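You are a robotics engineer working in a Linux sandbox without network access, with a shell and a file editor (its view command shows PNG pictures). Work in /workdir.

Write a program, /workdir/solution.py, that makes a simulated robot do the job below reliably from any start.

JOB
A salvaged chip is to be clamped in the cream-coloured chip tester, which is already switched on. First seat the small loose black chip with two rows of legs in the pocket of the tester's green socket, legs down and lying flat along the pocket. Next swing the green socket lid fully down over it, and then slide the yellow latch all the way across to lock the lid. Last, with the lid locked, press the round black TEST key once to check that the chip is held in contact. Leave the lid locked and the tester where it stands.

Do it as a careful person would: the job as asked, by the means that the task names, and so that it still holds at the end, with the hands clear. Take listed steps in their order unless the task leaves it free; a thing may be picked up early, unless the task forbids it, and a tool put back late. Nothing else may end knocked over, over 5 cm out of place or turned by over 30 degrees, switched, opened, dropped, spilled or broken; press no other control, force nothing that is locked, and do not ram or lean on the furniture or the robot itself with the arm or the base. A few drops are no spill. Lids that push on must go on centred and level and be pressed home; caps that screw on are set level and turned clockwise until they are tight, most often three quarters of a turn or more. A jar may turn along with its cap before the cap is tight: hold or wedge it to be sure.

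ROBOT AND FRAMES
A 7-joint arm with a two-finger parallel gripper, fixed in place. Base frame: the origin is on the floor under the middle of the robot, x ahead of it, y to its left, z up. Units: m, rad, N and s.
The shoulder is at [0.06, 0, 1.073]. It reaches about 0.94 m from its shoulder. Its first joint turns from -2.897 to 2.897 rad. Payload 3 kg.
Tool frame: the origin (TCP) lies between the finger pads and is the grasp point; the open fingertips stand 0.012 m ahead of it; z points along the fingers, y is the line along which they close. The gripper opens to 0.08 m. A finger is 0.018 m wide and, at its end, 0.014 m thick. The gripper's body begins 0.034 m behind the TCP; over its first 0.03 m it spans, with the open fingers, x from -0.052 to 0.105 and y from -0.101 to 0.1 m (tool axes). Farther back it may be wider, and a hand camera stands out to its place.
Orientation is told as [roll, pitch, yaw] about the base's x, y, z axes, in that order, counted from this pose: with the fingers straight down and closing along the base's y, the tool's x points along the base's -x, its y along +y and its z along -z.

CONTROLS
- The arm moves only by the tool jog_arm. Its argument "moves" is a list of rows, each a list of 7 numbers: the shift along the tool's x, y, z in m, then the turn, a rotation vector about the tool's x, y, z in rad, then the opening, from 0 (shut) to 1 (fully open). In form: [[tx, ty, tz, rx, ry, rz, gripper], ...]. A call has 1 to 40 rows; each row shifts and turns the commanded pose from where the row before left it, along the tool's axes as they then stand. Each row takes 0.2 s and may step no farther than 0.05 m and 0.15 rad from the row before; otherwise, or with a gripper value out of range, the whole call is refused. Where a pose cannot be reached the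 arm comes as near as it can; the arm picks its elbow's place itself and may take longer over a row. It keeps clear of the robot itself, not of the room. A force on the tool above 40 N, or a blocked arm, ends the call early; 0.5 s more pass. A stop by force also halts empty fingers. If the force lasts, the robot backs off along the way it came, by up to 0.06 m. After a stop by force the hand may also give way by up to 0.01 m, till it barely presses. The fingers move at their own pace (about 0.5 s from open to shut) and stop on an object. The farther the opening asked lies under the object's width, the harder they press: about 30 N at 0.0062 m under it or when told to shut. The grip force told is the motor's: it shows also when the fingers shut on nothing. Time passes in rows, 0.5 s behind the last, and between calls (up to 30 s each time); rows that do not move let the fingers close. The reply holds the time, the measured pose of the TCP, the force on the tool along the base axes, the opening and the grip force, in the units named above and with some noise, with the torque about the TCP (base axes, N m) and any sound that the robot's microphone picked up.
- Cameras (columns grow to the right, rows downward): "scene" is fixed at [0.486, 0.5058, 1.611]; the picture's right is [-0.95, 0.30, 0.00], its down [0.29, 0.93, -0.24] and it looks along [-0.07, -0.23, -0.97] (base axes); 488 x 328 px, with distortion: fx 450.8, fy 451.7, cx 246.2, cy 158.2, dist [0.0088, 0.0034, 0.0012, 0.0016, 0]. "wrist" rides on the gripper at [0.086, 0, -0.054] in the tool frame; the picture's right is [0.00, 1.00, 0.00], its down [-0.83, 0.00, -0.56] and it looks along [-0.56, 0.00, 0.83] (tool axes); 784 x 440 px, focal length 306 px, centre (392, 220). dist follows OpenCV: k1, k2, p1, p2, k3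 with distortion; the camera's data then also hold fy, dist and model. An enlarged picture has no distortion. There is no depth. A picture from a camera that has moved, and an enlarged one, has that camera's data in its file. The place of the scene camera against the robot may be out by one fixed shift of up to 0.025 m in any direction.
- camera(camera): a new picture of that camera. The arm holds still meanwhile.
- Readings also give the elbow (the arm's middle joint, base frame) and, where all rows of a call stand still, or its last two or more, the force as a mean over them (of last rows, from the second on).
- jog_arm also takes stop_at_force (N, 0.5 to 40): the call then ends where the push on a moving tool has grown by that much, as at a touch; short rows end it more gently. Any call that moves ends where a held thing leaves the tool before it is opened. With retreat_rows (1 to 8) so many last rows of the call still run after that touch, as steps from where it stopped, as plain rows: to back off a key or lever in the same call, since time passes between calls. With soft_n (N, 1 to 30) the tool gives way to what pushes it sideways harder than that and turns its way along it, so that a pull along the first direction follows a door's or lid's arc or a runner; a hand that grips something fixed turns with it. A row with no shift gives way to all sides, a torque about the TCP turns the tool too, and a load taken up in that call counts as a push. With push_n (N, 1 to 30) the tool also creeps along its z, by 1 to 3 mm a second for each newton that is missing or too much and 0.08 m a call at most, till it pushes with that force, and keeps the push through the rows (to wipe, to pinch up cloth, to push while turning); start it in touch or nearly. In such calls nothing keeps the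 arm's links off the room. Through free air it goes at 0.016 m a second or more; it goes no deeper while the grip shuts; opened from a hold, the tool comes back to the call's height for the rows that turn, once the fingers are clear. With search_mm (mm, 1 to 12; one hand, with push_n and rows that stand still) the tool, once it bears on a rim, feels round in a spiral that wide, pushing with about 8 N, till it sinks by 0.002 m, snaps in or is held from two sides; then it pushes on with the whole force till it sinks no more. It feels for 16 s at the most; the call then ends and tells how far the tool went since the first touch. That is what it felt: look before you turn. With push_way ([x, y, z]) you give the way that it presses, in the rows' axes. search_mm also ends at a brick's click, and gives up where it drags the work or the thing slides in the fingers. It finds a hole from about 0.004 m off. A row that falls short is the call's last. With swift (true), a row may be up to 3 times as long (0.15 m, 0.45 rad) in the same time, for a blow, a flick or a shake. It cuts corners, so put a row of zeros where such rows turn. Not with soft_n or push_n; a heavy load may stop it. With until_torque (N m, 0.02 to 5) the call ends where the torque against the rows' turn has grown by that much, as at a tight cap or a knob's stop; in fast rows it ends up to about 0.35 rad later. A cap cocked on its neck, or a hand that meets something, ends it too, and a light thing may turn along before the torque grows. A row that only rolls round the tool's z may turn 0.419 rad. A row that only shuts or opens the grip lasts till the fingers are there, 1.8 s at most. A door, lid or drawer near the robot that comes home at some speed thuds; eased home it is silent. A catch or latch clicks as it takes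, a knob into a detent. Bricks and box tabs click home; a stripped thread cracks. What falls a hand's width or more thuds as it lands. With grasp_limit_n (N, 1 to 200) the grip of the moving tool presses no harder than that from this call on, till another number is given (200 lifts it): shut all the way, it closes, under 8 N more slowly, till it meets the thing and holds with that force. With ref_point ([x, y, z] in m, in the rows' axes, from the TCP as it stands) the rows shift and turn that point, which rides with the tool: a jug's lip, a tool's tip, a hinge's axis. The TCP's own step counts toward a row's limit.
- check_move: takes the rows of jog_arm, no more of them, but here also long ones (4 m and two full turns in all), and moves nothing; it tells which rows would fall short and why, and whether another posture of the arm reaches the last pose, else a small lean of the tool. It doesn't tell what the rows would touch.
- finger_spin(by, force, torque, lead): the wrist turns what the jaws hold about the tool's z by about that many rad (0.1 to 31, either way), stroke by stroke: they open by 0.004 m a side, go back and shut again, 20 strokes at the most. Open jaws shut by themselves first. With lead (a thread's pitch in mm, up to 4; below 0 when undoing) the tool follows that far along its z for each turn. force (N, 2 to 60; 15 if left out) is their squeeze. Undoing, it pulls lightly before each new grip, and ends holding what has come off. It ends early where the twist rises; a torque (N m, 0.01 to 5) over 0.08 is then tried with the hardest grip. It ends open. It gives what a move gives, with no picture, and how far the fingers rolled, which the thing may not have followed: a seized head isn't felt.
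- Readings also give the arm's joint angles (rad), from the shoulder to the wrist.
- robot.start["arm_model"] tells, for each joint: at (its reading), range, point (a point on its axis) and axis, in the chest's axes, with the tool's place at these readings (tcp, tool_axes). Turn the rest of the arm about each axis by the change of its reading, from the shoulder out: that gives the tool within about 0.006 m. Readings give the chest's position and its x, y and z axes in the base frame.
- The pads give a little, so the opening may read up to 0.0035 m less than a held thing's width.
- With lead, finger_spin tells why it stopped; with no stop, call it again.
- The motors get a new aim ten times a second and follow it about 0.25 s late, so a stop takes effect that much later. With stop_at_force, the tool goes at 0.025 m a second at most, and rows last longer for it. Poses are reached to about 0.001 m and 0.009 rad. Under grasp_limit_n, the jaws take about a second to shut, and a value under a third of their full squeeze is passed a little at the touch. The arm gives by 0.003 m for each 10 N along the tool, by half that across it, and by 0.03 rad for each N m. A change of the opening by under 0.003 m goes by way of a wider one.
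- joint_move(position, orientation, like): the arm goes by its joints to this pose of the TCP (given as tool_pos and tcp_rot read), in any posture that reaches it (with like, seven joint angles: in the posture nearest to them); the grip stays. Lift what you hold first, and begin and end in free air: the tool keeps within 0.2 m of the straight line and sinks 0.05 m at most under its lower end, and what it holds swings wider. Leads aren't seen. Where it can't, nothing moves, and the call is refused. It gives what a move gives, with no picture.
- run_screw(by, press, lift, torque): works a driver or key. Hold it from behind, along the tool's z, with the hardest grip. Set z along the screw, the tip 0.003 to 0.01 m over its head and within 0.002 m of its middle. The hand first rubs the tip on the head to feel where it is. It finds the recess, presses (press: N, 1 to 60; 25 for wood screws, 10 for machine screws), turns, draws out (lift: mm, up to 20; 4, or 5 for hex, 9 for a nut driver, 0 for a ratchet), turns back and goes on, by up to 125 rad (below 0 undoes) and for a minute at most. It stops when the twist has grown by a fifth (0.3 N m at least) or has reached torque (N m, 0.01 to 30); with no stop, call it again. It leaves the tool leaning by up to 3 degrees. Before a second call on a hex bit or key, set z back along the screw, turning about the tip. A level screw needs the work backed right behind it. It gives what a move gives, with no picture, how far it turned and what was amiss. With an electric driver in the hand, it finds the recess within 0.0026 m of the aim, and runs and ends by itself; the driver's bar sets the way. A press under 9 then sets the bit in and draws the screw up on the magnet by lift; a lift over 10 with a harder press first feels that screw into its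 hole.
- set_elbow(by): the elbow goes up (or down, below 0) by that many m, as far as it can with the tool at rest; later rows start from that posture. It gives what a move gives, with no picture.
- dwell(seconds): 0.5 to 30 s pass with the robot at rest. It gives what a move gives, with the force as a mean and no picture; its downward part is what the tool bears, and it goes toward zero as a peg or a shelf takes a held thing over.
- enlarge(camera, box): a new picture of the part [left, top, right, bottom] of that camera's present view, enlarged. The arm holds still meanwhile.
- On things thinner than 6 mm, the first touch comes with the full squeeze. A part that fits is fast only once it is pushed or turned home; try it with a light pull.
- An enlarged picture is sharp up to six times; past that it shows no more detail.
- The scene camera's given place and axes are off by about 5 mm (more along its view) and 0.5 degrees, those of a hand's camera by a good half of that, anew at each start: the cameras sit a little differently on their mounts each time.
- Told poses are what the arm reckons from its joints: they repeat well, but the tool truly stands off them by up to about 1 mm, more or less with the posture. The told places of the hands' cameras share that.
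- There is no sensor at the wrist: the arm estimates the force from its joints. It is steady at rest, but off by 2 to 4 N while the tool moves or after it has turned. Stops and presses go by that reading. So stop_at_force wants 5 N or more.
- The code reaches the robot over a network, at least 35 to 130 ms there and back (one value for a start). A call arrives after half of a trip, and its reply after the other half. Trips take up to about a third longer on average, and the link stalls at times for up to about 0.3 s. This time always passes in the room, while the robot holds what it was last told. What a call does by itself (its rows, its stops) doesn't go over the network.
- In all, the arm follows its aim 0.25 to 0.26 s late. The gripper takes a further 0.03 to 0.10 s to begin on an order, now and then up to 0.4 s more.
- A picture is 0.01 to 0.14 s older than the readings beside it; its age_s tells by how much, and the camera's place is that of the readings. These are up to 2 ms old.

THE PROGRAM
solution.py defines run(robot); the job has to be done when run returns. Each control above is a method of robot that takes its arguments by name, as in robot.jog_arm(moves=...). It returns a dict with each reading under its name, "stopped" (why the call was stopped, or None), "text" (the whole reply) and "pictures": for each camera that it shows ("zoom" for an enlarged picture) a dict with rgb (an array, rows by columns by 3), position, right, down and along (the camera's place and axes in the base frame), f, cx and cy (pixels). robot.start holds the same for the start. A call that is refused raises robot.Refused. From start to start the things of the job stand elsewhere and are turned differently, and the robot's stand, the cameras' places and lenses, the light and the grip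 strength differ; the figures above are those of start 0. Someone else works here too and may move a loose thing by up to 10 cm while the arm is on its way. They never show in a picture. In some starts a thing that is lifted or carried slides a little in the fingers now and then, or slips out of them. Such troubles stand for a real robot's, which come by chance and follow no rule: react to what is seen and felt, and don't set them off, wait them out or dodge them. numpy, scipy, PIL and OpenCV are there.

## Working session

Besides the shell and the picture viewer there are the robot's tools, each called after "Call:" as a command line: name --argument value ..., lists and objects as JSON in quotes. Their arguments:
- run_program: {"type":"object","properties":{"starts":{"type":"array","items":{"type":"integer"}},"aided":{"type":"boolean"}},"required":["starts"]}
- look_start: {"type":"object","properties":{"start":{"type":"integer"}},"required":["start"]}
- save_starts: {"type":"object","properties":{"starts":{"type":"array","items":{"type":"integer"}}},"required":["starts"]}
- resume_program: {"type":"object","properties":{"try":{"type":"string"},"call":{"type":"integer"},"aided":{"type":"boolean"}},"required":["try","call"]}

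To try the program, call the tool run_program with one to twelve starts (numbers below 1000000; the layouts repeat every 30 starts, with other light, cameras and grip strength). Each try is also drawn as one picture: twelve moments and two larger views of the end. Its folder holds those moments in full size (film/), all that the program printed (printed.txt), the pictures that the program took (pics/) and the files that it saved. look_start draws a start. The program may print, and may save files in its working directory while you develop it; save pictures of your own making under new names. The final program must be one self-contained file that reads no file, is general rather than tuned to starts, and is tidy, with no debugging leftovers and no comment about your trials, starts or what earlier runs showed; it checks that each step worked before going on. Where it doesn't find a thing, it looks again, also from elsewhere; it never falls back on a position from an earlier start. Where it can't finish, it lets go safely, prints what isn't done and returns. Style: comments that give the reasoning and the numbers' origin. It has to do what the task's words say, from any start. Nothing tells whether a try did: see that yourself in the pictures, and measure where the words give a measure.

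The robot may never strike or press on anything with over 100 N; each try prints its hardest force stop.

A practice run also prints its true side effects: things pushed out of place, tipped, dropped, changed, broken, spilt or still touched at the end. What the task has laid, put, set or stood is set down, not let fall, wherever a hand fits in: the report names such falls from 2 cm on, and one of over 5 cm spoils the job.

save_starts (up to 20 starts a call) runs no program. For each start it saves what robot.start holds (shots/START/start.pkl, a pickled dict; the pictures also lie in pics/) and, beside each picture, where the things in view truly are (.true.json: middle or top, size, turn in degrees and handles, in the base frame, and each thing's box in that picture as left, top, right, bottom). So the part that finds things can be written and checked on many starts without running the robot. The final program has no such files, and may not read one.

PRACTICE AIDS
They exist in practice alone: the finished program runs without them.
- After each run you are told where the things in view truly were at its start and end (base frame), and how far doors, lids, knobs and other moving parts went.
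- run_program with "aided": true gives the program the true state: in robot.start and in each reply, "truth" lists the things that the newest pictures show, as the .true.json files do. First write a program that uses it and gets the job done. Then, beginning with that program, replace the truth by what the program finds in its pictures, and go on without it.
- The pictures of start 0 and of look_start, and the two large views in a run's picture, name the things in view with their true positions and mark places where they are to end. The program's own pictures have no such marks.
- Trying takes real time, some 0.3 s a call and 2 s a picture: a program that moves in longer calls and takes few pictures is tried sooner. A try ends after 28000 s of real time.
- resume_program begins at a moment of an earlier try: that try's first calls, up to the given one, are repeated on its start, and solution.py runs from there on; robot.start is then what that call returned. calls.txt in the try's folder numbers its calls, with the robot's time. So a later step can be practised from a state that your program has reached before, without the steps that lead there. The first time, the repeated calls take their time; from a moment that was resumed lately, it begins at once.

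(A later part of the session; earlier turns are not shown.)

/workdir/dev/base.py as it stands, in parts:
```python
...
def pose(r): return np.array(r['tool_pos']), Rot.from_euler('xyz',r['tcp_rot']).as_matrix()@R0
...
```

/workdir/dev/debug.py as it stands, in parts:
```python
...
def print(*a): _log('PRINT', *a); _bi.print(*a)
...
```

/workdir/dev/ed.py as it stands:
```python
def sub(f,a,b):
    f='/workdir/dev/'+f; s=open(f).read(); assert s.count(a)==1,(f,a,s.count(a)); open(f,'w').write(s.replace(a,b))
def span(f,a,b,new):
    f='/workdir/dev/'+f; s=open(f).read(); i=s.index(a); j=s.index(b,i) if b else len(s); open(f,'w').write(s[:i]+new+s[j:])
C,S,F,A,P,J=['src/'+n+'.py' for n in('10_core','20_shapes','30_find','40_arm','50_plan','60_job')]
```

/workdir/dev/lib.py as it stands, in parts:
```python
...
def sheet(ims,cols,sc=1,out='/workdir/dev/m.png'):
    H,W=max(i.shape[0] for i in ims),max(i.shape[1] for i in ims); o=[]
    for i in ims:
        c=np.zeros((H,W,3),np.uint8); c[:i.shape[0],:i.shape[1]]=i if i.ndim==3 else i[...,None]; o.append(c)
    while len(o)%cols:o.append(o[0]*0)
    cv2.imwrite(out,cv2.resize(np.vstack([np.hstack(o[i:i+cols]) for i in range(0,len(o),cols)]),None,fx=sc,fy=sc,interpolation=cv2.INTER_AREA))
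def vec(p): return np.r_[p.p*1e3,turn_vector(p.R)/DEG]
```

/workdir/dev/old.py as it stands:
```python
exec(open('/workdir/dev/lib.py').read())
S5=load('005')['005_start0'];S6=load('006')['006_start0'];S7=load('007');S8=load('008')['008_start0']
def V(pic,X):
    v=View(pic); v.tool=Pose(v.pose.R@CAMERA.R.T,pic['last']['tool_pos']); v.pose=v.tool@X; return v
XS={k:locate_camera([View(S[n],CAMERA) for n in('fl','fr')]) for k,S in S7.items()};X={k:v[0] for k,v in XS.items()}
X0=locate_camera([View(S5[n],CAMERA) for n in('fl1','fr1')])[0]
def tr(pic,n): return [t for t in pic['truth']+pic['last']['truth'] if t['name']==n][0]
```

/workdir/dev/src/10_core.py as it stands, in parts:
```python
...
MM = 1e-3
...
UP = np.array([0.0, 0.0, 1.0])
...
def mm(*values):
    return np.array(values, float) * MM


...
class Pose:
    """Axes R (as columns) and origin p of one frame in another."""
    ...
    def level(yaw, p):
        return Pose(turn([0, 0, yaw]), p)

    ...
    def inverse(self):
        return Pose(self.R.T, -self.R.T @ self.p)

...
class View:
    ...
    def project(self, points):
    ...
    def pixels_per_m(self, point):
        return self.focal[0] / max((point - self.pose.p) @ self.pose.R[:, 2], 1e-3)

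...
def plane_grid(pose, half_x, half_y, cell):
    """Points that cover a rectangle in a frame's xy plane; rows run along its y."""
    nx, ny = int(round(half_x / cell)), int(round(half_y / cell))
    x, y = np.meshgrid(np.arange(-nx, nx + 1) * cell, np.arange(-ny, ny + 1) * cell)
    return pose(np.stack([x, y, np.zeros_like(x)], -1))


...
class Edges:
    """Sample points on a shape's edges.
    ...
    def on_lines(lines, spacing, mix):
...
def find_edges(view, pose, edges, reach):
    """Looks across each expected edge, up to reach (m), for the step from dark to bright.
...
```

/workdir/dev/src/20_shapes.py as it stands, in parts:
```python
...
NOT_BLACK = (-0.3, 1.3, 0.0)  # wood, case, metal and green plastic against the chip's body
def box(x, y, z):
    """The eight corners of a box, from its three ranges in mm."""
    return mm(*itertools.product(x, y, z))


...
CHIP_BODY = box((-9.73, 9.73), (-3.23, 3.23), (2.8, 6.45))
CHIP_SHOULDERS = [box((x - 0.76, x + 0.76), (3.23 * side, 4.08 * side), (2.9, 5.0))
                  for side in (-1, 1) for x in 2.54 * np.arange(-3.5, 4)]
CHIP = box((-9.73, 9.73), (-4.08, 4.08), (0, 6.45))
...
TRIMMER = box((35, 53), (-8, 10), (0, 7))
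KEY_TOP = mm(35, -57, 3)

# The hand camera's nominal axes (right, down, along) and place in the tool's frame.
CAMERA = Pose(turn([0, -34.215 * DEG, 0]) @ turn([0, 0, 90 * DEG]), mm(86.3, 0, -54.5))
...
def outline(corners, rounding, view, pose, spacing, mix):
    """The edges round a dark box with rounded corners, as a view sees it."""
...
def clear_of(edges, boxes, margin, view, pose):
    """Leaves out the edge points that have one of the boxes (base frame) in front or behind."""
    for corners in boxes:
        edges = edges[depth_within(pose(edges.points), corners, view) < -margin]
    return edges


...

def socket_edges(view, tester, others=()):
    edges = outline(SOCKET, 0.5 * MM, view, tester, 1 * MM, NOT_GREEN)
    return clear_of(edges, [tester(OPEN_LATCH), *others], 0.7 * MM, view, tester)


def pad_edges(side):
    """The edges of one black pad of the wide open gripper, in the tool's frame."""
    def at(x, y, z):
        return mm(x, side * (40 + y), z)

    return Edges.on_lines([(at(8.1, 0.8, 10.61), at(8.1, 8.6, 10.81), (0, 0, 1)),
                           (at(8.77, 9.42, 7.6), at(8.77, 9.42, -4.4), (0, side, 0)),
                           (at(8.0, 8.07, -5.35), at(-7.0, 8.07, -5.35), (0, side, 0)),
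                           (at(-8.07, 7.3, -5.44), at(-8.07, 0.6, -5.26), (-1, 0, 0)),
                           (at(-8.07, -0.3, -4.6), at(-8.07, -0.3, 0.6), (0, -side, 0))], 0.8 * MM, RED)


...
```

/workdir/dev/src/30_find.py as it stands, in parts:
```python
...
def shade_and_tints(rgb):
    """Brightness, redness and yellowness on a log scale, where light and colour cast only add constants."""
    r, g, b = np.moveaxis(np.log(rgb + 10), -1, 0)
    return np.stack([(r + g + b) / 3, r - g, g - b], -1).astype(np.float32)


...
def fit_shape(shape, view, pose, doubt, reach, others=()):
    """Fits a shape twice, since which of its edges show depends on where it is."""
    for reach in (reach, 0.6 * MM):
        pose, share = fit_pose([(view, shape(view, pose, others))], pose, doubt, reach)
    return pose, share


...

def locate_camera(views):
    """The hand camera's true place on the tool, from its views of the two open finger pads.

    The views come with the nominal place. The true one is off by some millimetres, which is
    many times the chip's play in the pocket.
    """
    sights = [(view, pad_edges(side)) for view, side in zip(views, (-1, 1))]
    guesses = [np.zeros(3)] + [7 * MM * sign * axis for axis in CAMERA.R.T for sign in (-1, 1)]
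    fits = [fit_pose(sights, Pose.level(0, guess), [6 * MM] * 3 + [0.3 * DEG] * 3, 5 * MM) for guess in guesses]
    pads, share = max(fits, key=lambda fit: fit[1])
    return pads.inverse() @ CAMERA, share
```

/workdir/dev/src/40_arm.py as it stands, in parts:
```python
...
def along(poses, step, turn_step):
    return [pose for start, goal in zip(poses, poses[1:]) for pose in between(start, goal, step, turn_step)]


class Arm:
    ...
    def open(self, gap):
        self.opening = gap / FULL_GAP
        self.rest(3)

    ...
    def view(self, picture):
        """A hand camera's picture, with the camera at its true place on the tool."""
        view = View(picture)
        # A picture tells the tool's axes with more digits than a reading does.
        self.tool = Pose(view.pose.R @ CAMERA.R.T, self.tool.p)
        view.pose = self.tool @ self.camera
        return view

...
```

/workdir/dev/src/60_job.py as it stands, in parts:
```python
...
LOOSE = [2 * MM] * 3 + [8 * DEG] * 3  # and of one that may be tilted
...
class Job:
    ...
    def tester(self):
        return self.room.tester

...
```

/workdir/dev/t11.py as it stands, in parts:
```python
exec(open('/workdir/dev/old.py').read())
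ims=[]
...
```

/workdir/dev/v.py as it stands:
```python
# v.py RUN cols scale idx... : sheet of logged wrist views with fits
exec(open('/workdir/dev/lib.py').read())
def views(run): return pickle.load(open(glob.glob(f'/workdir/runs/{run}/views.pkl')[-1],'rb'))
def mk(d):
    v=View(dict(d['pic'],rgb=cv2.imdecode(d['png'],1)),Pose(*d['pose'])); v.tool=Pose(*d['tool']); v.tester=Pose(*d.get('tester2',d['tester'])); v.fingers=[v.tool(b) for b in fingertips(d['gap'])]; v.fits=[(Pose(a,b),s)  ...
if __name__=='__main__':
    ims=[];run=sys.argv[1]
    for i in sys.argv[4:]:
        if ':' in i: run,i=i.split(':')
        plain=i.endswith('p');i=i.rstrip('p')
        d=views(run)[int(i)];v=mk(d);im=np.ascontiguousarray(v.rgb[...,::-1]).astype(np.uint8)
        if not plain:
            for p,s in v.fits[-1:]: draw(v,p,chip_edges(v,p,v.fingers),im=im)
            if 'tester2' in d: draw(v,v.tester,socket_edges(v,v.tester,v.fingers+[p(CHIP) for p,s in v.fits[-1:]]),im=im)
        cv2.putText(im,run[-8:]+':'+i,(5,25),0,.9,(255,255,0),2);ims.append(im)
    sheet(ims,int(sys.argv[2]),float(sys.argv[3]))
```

View /workdir/dev/m.png

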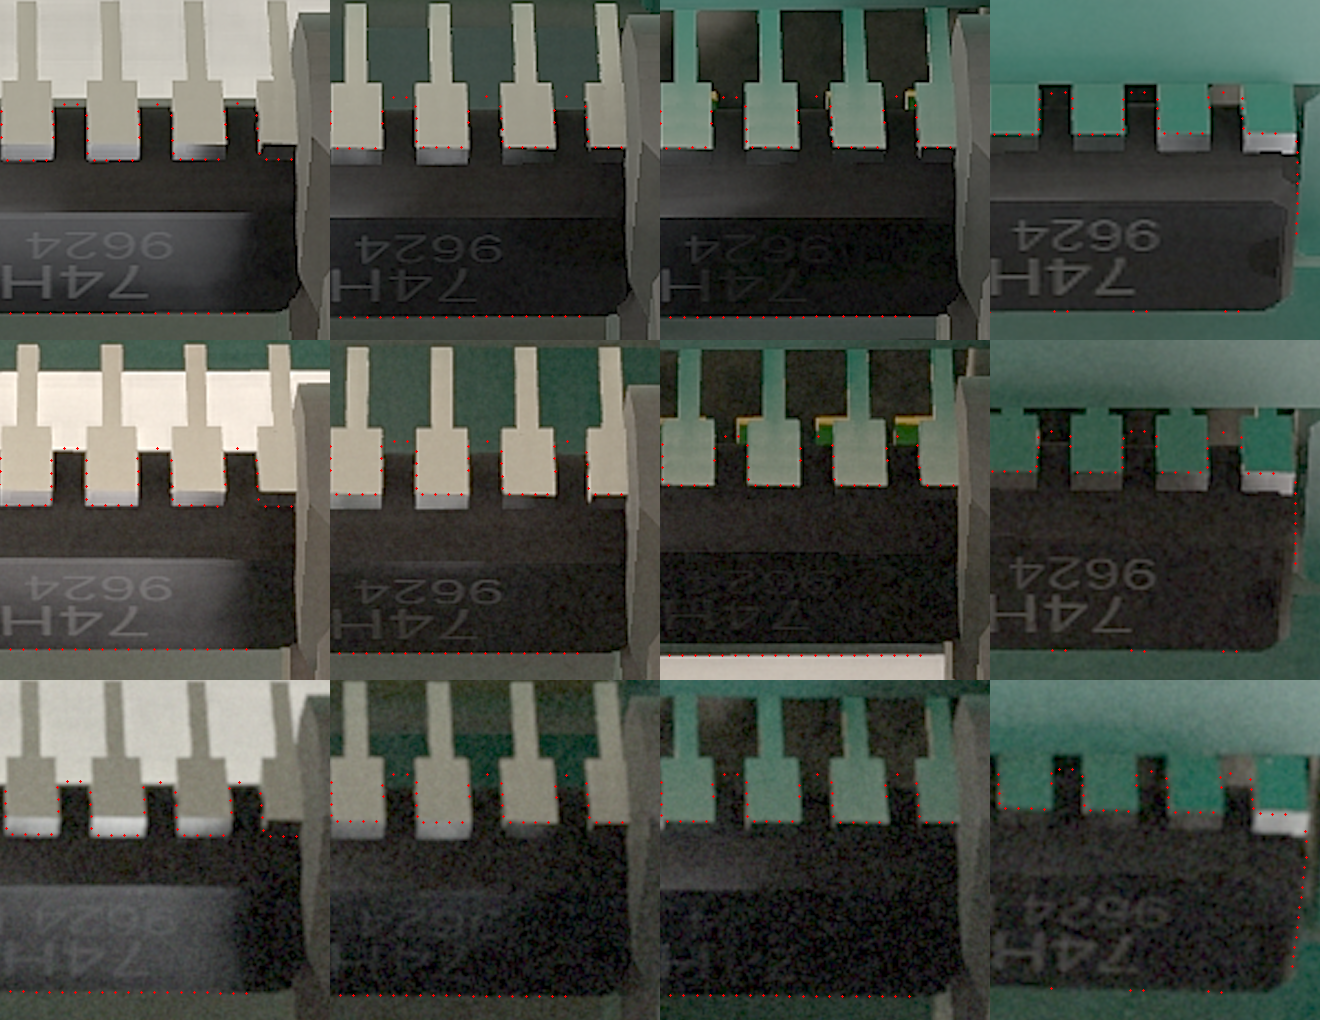

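```bash
cd /workdir && python - <<'E'
exec(open('dev/ed.py').read())
sub(S,'''CHIP_SHOULDERS = [box((x - 0.76, x + 0.76), (3.23 * side, 4.08 * side), (2.9, 5.0))
                  for side in (-1, 1) for x in 2.54 * np.arange(-3.5, 4)]''','''LEG_PLACES = 2.54 * np.arange(-3.5, 4)
CHIP_SHOULDERS = [box((x - 0.76, x + 0.76), (3.23 * side, 4.08 * side), (2.9, 5.0))
                  for side in (-1, 1) for x in LEG_PLACES]''')
sub(S,'HINGE = ','POCKET_FRONT = box((-20, 20), (-12, -4.5), (0, 3))\nHINGE = ')
sub(S,'def socket_edges(','''def chip_front_edges(view, pose, others=()):
    """The chip as the hand camera sees it at the socket: low from the front, with bright legs.

    The tops of the shoulders are left out, since there they mirror now bright and now dark things.
    """
    lines = []
    for x, side in itertools.product(LEG_PLACES, (-1, 1)):
        corners = [mm(x + side * half, -4.08, z)
                   for half, z in ((0, 5.3), (0.78, 5.3), (0.78, 2.9), (0.3, 2.9), (0.3, 0), (0, 0))]
        lines += [(a, b, side * np.cross((0, 1, 0), b - a)) for a, b in zip(corners, corners[1:])]
    body = outline(CHIP_BODY, 0.75 * MM, view, pose, 0.4 * MM, NOT_BLACK)
    body = clear_of(body, [pose(s) for s in CHIP_SHOULDERS], 0.2 * MM, view, pose)
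    return clear_of(body + Edges.on_lines(lines, 1 * MM, NOT_BLACK), others, 0.5 * MM, view, pose)


def socket_edges(''')
E
cat > dev/t13.py <<'E'
__name__='x';exec(open('/workdir/dev/v.py').read())
for r in sys.argv[1:]:
    vs=views(r);h=mk(vs[-7]).held
    for i in(-7,-6,-5,-4):
        v=mk(vs[i]);T=v.tester;oth=v.fingers+[T(POCKET_FRONT)]
        g=v.tool@h if i<-4 else T
        p,s=fit_shape(chip_front_edges,v,g,[2e-3]*3+[1e-4,.1,.1],1.2e-3,oth)
        e=chip_front_edges(v,p,oth);px,n,w=find_edges(v,p,e,.35e-3);res=((px-v.project(p(e.points)))*n).sum(1)/v.pixels_per_m(p.p)*1e3
        P=e.points*1e3;hor=abs(e.along[:,0])>.9;leg=P[:,1]<-4
        cl={'tip':hor&leg&(P[:,2]<1),'sb':hor&leg&(abs(P[:,2]-3)<1),'st':hor&leg&(P[:,2]>4),'pin':~hor&leg&(P[:,2]<2.9),'ss':~hor&leg&(P[:,2]>2.9),'bb':hor&~leg&(P[:,1]<0),'far':hor&~leg&(P[:,1]>0)}
        q,s2=fit_shape(chip_front_edges,v,g,LOOSE,1.2e-3,oth)
        print(r[-6:],i,vec(g.inverse()@p)[:3],' '.join(f'{k}{np.median(res[m&(w>.3)]):+.2f}' for k,m in cl.items() if (m&(w>.3)).sum()>2),'|',vec(g.inverse()@q),round(s2,2))
E
python dev/t13.py 013_start0 013_start4 013_start7
```

```text
start0 -7 [-0.99  0.21 -0.11] st-0.09 pin+0.27 ss+0.01 bb-0.01 far+0.00 | [-1.19 -1.23  0.66 -1.34  5.56 10.18] 0.57
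start0 -6 [ 0.01  0.71 -0.38] tip+0.03 sb-0.15 st+0.40 pin-0.02 ss+0.01 bb+0.01 far-0.00 | [ 0.01  0.81 -0.41  1.44 -0.2  -0.14] 0.93
start0 -5 [-0.01  0.6  -0.33] sb-0.13 st+0.40 pin-0.03 ss+0.01 bb-0.13 far+0.01 | [ 0.    1.09 -0.54  3.65 -0.16 -0.05] 0.95
start0 -4 [-0.57 -0.06 -0.38] st+0.37 ss+0.00 bb-0.09 far-0.00 | [-0.61  0.07 -0.35  3.98  0.73  1.29] 0.93
start4 -7 [ 0.09  0.68 -0.34] tip+0.01 st-0.03 pin-0.02 ss+0.00 bb+0.02 far-0.01 | [ 0.08  0.51 -0.27 -0.33 -0.06 -0.22] 0.69
start4 -6 [ 0.09  0.65 -0.33] tip+0.02 sb-0.15 st-0.02 pin-0.02 ss-0.01 bb+0.02 far-0.00 | [ 0.09  0.75 -0.38  0.75 -0.11 -0.28] 0.95
start4 -5 [0.1  0.6  0.08] pin-0.04 ss+0.00 bb+0.36 far-0.00 | [ 0.09  1.03 -0.04  7.25 -0.24 -0.15] 0.99
start4 -4 [-0.41  0.34 -0.26] st+0.35 ss-0.01 bb-0.14 far-0.00 | [-0.45  0.58 -0.31  3.96  1.13  0.71] 0.85
start7 -7 [-0.29 -3.95  2.61] tip-0.00 st-0.35 pin+0.17 ss-0.05 bb-0.32 far+0.00 | [ 0.2  -6.03  3.8  -4.27 -0.33 -0.66] 0.56
start7 -6 [ 0.01  0.51 -0.01] tip+0.00 sb-0.17 st-0.07 pin-0.04 ss-0.01 bb-0.02 far-0.00 | [-0.    0.82 -0.15  2.23  0.06 -0.2 ] 0.98
start7 -5 [0.07 0.3  0.1 ] sb-0.14 st+0.37 pin-0.05 ss-0.02 bb-0.05 far+0.01 | [-0.02  1.07 -0.26  3.69  0.23 -0.01] 0.96
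start7 -4 [ 0.21  0.04 -0.31] st+0.34 ss-0.03 bb-0.06 far-0.00 | [ 0.23  0.15 -0.27  3.75 -0.59 -2.36] 0.95
```

```bash
cd /workdir && python - <<'E'
exec(open('dev/ed.py').read())
sub(S,'((0, 5.3), (0.78, 5.3), (0.78, 2.9), (0.3, 2.9), (0.3, 0), (0, 0))','((0, 4.86), (0.78, 4.86), (0.78, 2.72), (0.33, 2.72), (0.33, 0), (0, 0))')
E
cat > dev/t13.py <<'E'
__name__='x';exec(open('/workdir/dev/v.py').read())
for r in sys.argv[1:]:
    vs=views(r);h=mk(vs[-7]).held
    for i in(-6,-5):
        v=mk(vs[i]);T=v.tester;oth=[T(POCKET_FRONT)]
        g=v.tool@h if i<-4 else T
        p,s=fit_shape(chip_front_edges,v,g,[2e-3]*3+[1e-4,.1,.1],1.2e-3,oth+v.fingers)
        e=chip_front_edges(v,p,oth);px,n,w=find_edges(v,p,e,.35e-3);res=((px-v.project(p(e.points)))*n).sum(1)/v.pixels_per_m(p.p)*1e3
        P=e.points*1e3;hor=abs(e.along[:,0])>.9;leg=P[:,1]<-4;sg=np.sign(e.bright[:,0])
        q,s2=fit_shape(chip_front_edges,v,g,LOOSE,1.2e-3,oth+v.fingers)
        print(r[-6:],i,vec(g.inverse()@p)[:3],'|',vec(g.inverse()@q),round(s2,2),'eye',p.inverse()(v.pose.p)*1e3)
        if i==-6:
          for nm,m in(('pin',P[:,2]<2.7),('sh',P[:,2]>2.8)):
            for s_ in(-1,1): print('   ',nm,s_,np.array([np.mean((res*sg)[~hor&leg&m&(sg==s_)&(abs(P[:,0]-x)<1)]) for x in LEG_PLACES]))
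E
python dev/t13.py 013_start0 013_start4 013_start7
```

```text
start0 -6 [ 0.01  0.76 -0.41] | [ 0.01  0.66 -0.36 -0.26 -0.21 -0.2 ] 1.0 eye [ -0.88 -94.14  59.21]
    pin -1 [-0.05 -0.03 -0.03 -0.01 -0.01 -0.01  0.   -0.01]
    pin 1 [0.   0.   0.01 0.01 0.   0.01 0.03 0.03]
    sh -1 [-0.01 -0.01 -0.01 -0.01 -0.01  0.    0.01  0.2 ]
    sh 1 [0.44 0.   0.01 0.01 0.01 0.   0.02 0.  ]
start0 -5 [ 0.02  0.85 -0.46] | [ 0.02  0.78 -0.42 -0.17 -0.24 -0.28] 0.98 eye [ -0.7  -94.23  59.26]
start4 -6 [ 0.08  0.63 -0.32] | [ 0.07  0.55 -0.29 -0.21 -0.01 -0.14] 1.0 eye [ -3.15 -90.48  51.97]
    pin -1 [-0.04 -0.01 -0.01 -0.01 -0.01  0.    0.01  0.01]
    pin 1 [-0.   -0.01  0.    0.    0.01  0.01  0.01  0.02]
    sh -1 [ 0.01 -0.01 -0.01 -0.01  0.01  0.01  0.01 -0.4 ]
    sh 1 [ 0.1  -0.    0.01  0.01 -0.01  0.01 -0.01  0.03]
start4 -5 [0.01 0.42 0.16] | [ 0.05  0.61  0.11  3.88 -0.08  0.14] 0.99 eye [ -4.5  -90.21  51.48]
start7 -6 [0.   0.46 0.02] | [ 0.01  0.39  0.05 -0.24 -0.01 -0.23] 0.99 eye [  1.73 -90.71  61.71]
    pin -1 [-0.   -0.    0.01  0.01  0.01  0.01  0.01 -0.01]
    pin 1 [-0.01 -0.01 -0.   -0.01 -0.01 -0.01  0.   -0.  ]
    sh -1 [-0.01  0.   -0.    0.02  0.02  0.02  0.02  0.09]
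    sh 1 [ 0.4  -0.03 -0.01 -0.   -0.   -0.   -0.01 -0.02]
start7 -5 [-0.    0.59 -0.06] | [-0.    0.57 -0.05 -0.03  0.08 -0.13] 0.99 eye [  1.52 -90.83  61.78]
```

```bash
cd /workdir && python - <<'E'
exec(open('dev/ed.py').read())
sub(S,'LEG_PLACES = 2.54 *','LEG_PLACES = 2.525 *')
sub(S,'box((x - 0.76, x + 0.76), (3.23 * side, 4.08 * side), (2.9, 5.0))','box((x - 0.78, x + 0.78), (3.23 * side, 4.08 * side), (2.72, 4.86))')
sub(S,'''(at(8.1, 0.8, 10.61), at(8.1, 8.6, 10.81), (0, 0, 1)),
                           (at(8.77, 9.42, 7.6), at(8.77, 9.42, -4.4), (0, side, 0)),
                           (at(8.0, 8.07, -5.35), at(-7.0, 8.07, -5.35), (0, side, 0)),
                           (at(-8.07, 7.3, -5.44), at(-8.07, 0.6, -5.26), (-1, 0, 0)),
                           (at(-8.07, -0.3, -4.6), at(-8.07, -0.3, 0.6), (0, -side, 0))]''','''(at(8.1, 0.8, 9.86), at(8.1, 8.6, 10.06), (0, 0, 1)),
                           (at(8.77, 9.42, 6.85), at(8.77, 9.42, -5.15), (0, side, 0)),
                           (at(8.0, 8.07, -6.1), at(-7.0, 8.07, -6.1), (0, side, 0)),
                           (at(-8.07, 7.3, -6.19), at(-8.07, 0.6, -6.01), (-1, 0, 0)),
                           (at(-8.07, -0.3, -5.35), at(-8.07, -0.3, -0.15), (0, -side, 0))]''')
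sub(S,'KEY_TOP = mm(35, -57, 3)\n','KEY_TOP = mm(35, -57, 3)\nDISPLAY = mm(0, 40, 1)\n')
sub(F,'def locate_camera(views):','''def middle_of_colour(view, tester, height, test):
    """The middle (tester's frame) and the area of what passes a colour test, taken to lie at a height on the tester."""
    grid = plane_grid(Pose.level(0, height * UP), 55 * MM, 45 * MM, 0.5 * MM)
    rgb, in_view = view.colours(tester(grid))
    colours = shade_and_tints(rgb)
    # Tints count from those of the case, which makes up most of the brighter half.
    case = np.median(colours[colours[..., 0] >= np.median(colours[..., 0])], 0)
    labels, count = ndimage.label(test(*np.moveaxis(colours - case, -1, 0)[1:]) & in_view)
    if count == 0:
        return np.zeros(3), 0.0
    patch = grid[labels == np.bincount(labels[labels > 0]).argmax()]
    return patch.mean(0), len(patch) * (0.5 * MM) ** 2


def read_display(view, tester):
    """The word that the display shows, or None. The words' widths are in mm; the letters are 15 mm high."""
    cell = 0.4
    rgb = view.colours(tester(plane_grid(Pose.level(0, DISPLAY), 40 * MM, 15 * MM, cell * MM)))[0]
    ink = cv2.GaussianBlur(-rgb[::-1].mean(-1), (0, 0), 1.5)

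    def likeness(word, width):
        sample = cv2.putText(np.zeros((120, 500), np.uint8), word, (20, 90), cv2.FONT_HERSHEY_SIMPLEX, 3, 255, 11)
        left, top, across, down = cv2.boundingRect(sample)
        sample = cv2.resize(sample[top:top + down, left:left + across], (int(width / cell), int(15 / cell)))
        sample = cv2.GaussianBlur(np.pad(sample, 4).astype(np.float32), (0, 0), 1.5)
        return cv2.matchTemplate(ink, sample, cv2.TM_CCOEFF_NORMED).max(), word

    score, word = max(likeness(*entry) for entry in (("5.0 V", 48), ("PASS", 53), ("PINS", 47), ("EMPTY", 62)))
    return word if score > 0.45 else None


def locate_camera(views):''')
E
cat > dev/t14.py <<'E'
__name__='x';exec(open('/workdir/dev/old.py').read());exec(open('/workdir/dev/v.py').read())
import inspect
src=inspect.getsource(read_display).replace('score, word = max(','return list(');exec(src)
vs=[mk(views(r)[i]) for r,i in(('009_start0',-3),('009_start0',-1),('013_start0',-1),('013_start4',-3),('013_start4',-1),('013_start7',-3),('013_start7',-1))]
v=V(S8['k3'],X0);v.tester=vs[0].tester;vs.append(v)
ims=[]
for v in vs:
    print([(w,round(float(s),2)) for s,w in read_display(v,v.tester)],*[(p[:2]*1e3,round(a*1e6)) for p,a in(middle_of_colour(v,v.tester,.010,lambda r,y:r<-.25),middle_of_colour(v,v.tester,.019,lambda r,y:y>.35))])
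    ims.append(v.colours(v.tester(plane_grid(Pose.level(0, DISPLAY), 40 * MM, 15 * MM, .25 * MM)))[0][::-1,:,::-1].astype(np.uint8))
sheet(ims,4,1)
E
python dev/t14.py
```

```text
[('5.0 V', 0.7), ('PASS', 0.35), ('PINS', 0.28), ('EMPTY', 0.23)] (array([ 0.19, -4.36]), 1935) (array([-34.3 , -20.64]), 127)
[('5.0 V', 0.24), ('PASS', 0.44), ('PINS', 0.6), ('EMPTY', 0.32)] (array([ 2.3, -4. ]), 1883) (array([-28.  , -21.18]), 132)
[('5.0 V', 0.26), ('PASS', 0.51), ('PINS', 0.41), ('EMPTY', 0.28)] (array([ 1.42, -3.74]), 1864) (array([-26.87, -20.69]), 130)
[('5.0 V', 0.7), ('PASS', 0.36), ('PINS', 0.29), ('EMPTY', 0.24)] (array([1.96, 1.06]), 1488) (array([-33.98, -19.91]), 123)
[('5.0 V', 0.26), ('PASS', 0.5), ('PINS', 0.42), ('EMPTY', 0.29)] (array([2.3, 3. ]), 1393) (array([-26.21, -19.9 ]), 122)
[('5.0 V', 0.69), ('PASS', 0.33), ('PINS', 0.28), ('EMPTY', 0.2)] (array([ 0.29, -3.84]), 1923) (array([-34.27, -19.97]), 122)
[('5.0 V', 0.26), ('PASS', 0.47), ('PINS', 0.41), ('EMPTY', 0.27)] (array([ 1.45, -3.43]), 1874) (array([-26.77, -19.95]), 122)
[('5.0 V', 0.15), ('PASS', 0.16), ('PINS', 0.3), ('EMPTY', 0.11)] (array([-13.65,  -5.36]), 2001) (array([-40.98, -19.14]), 144)
```

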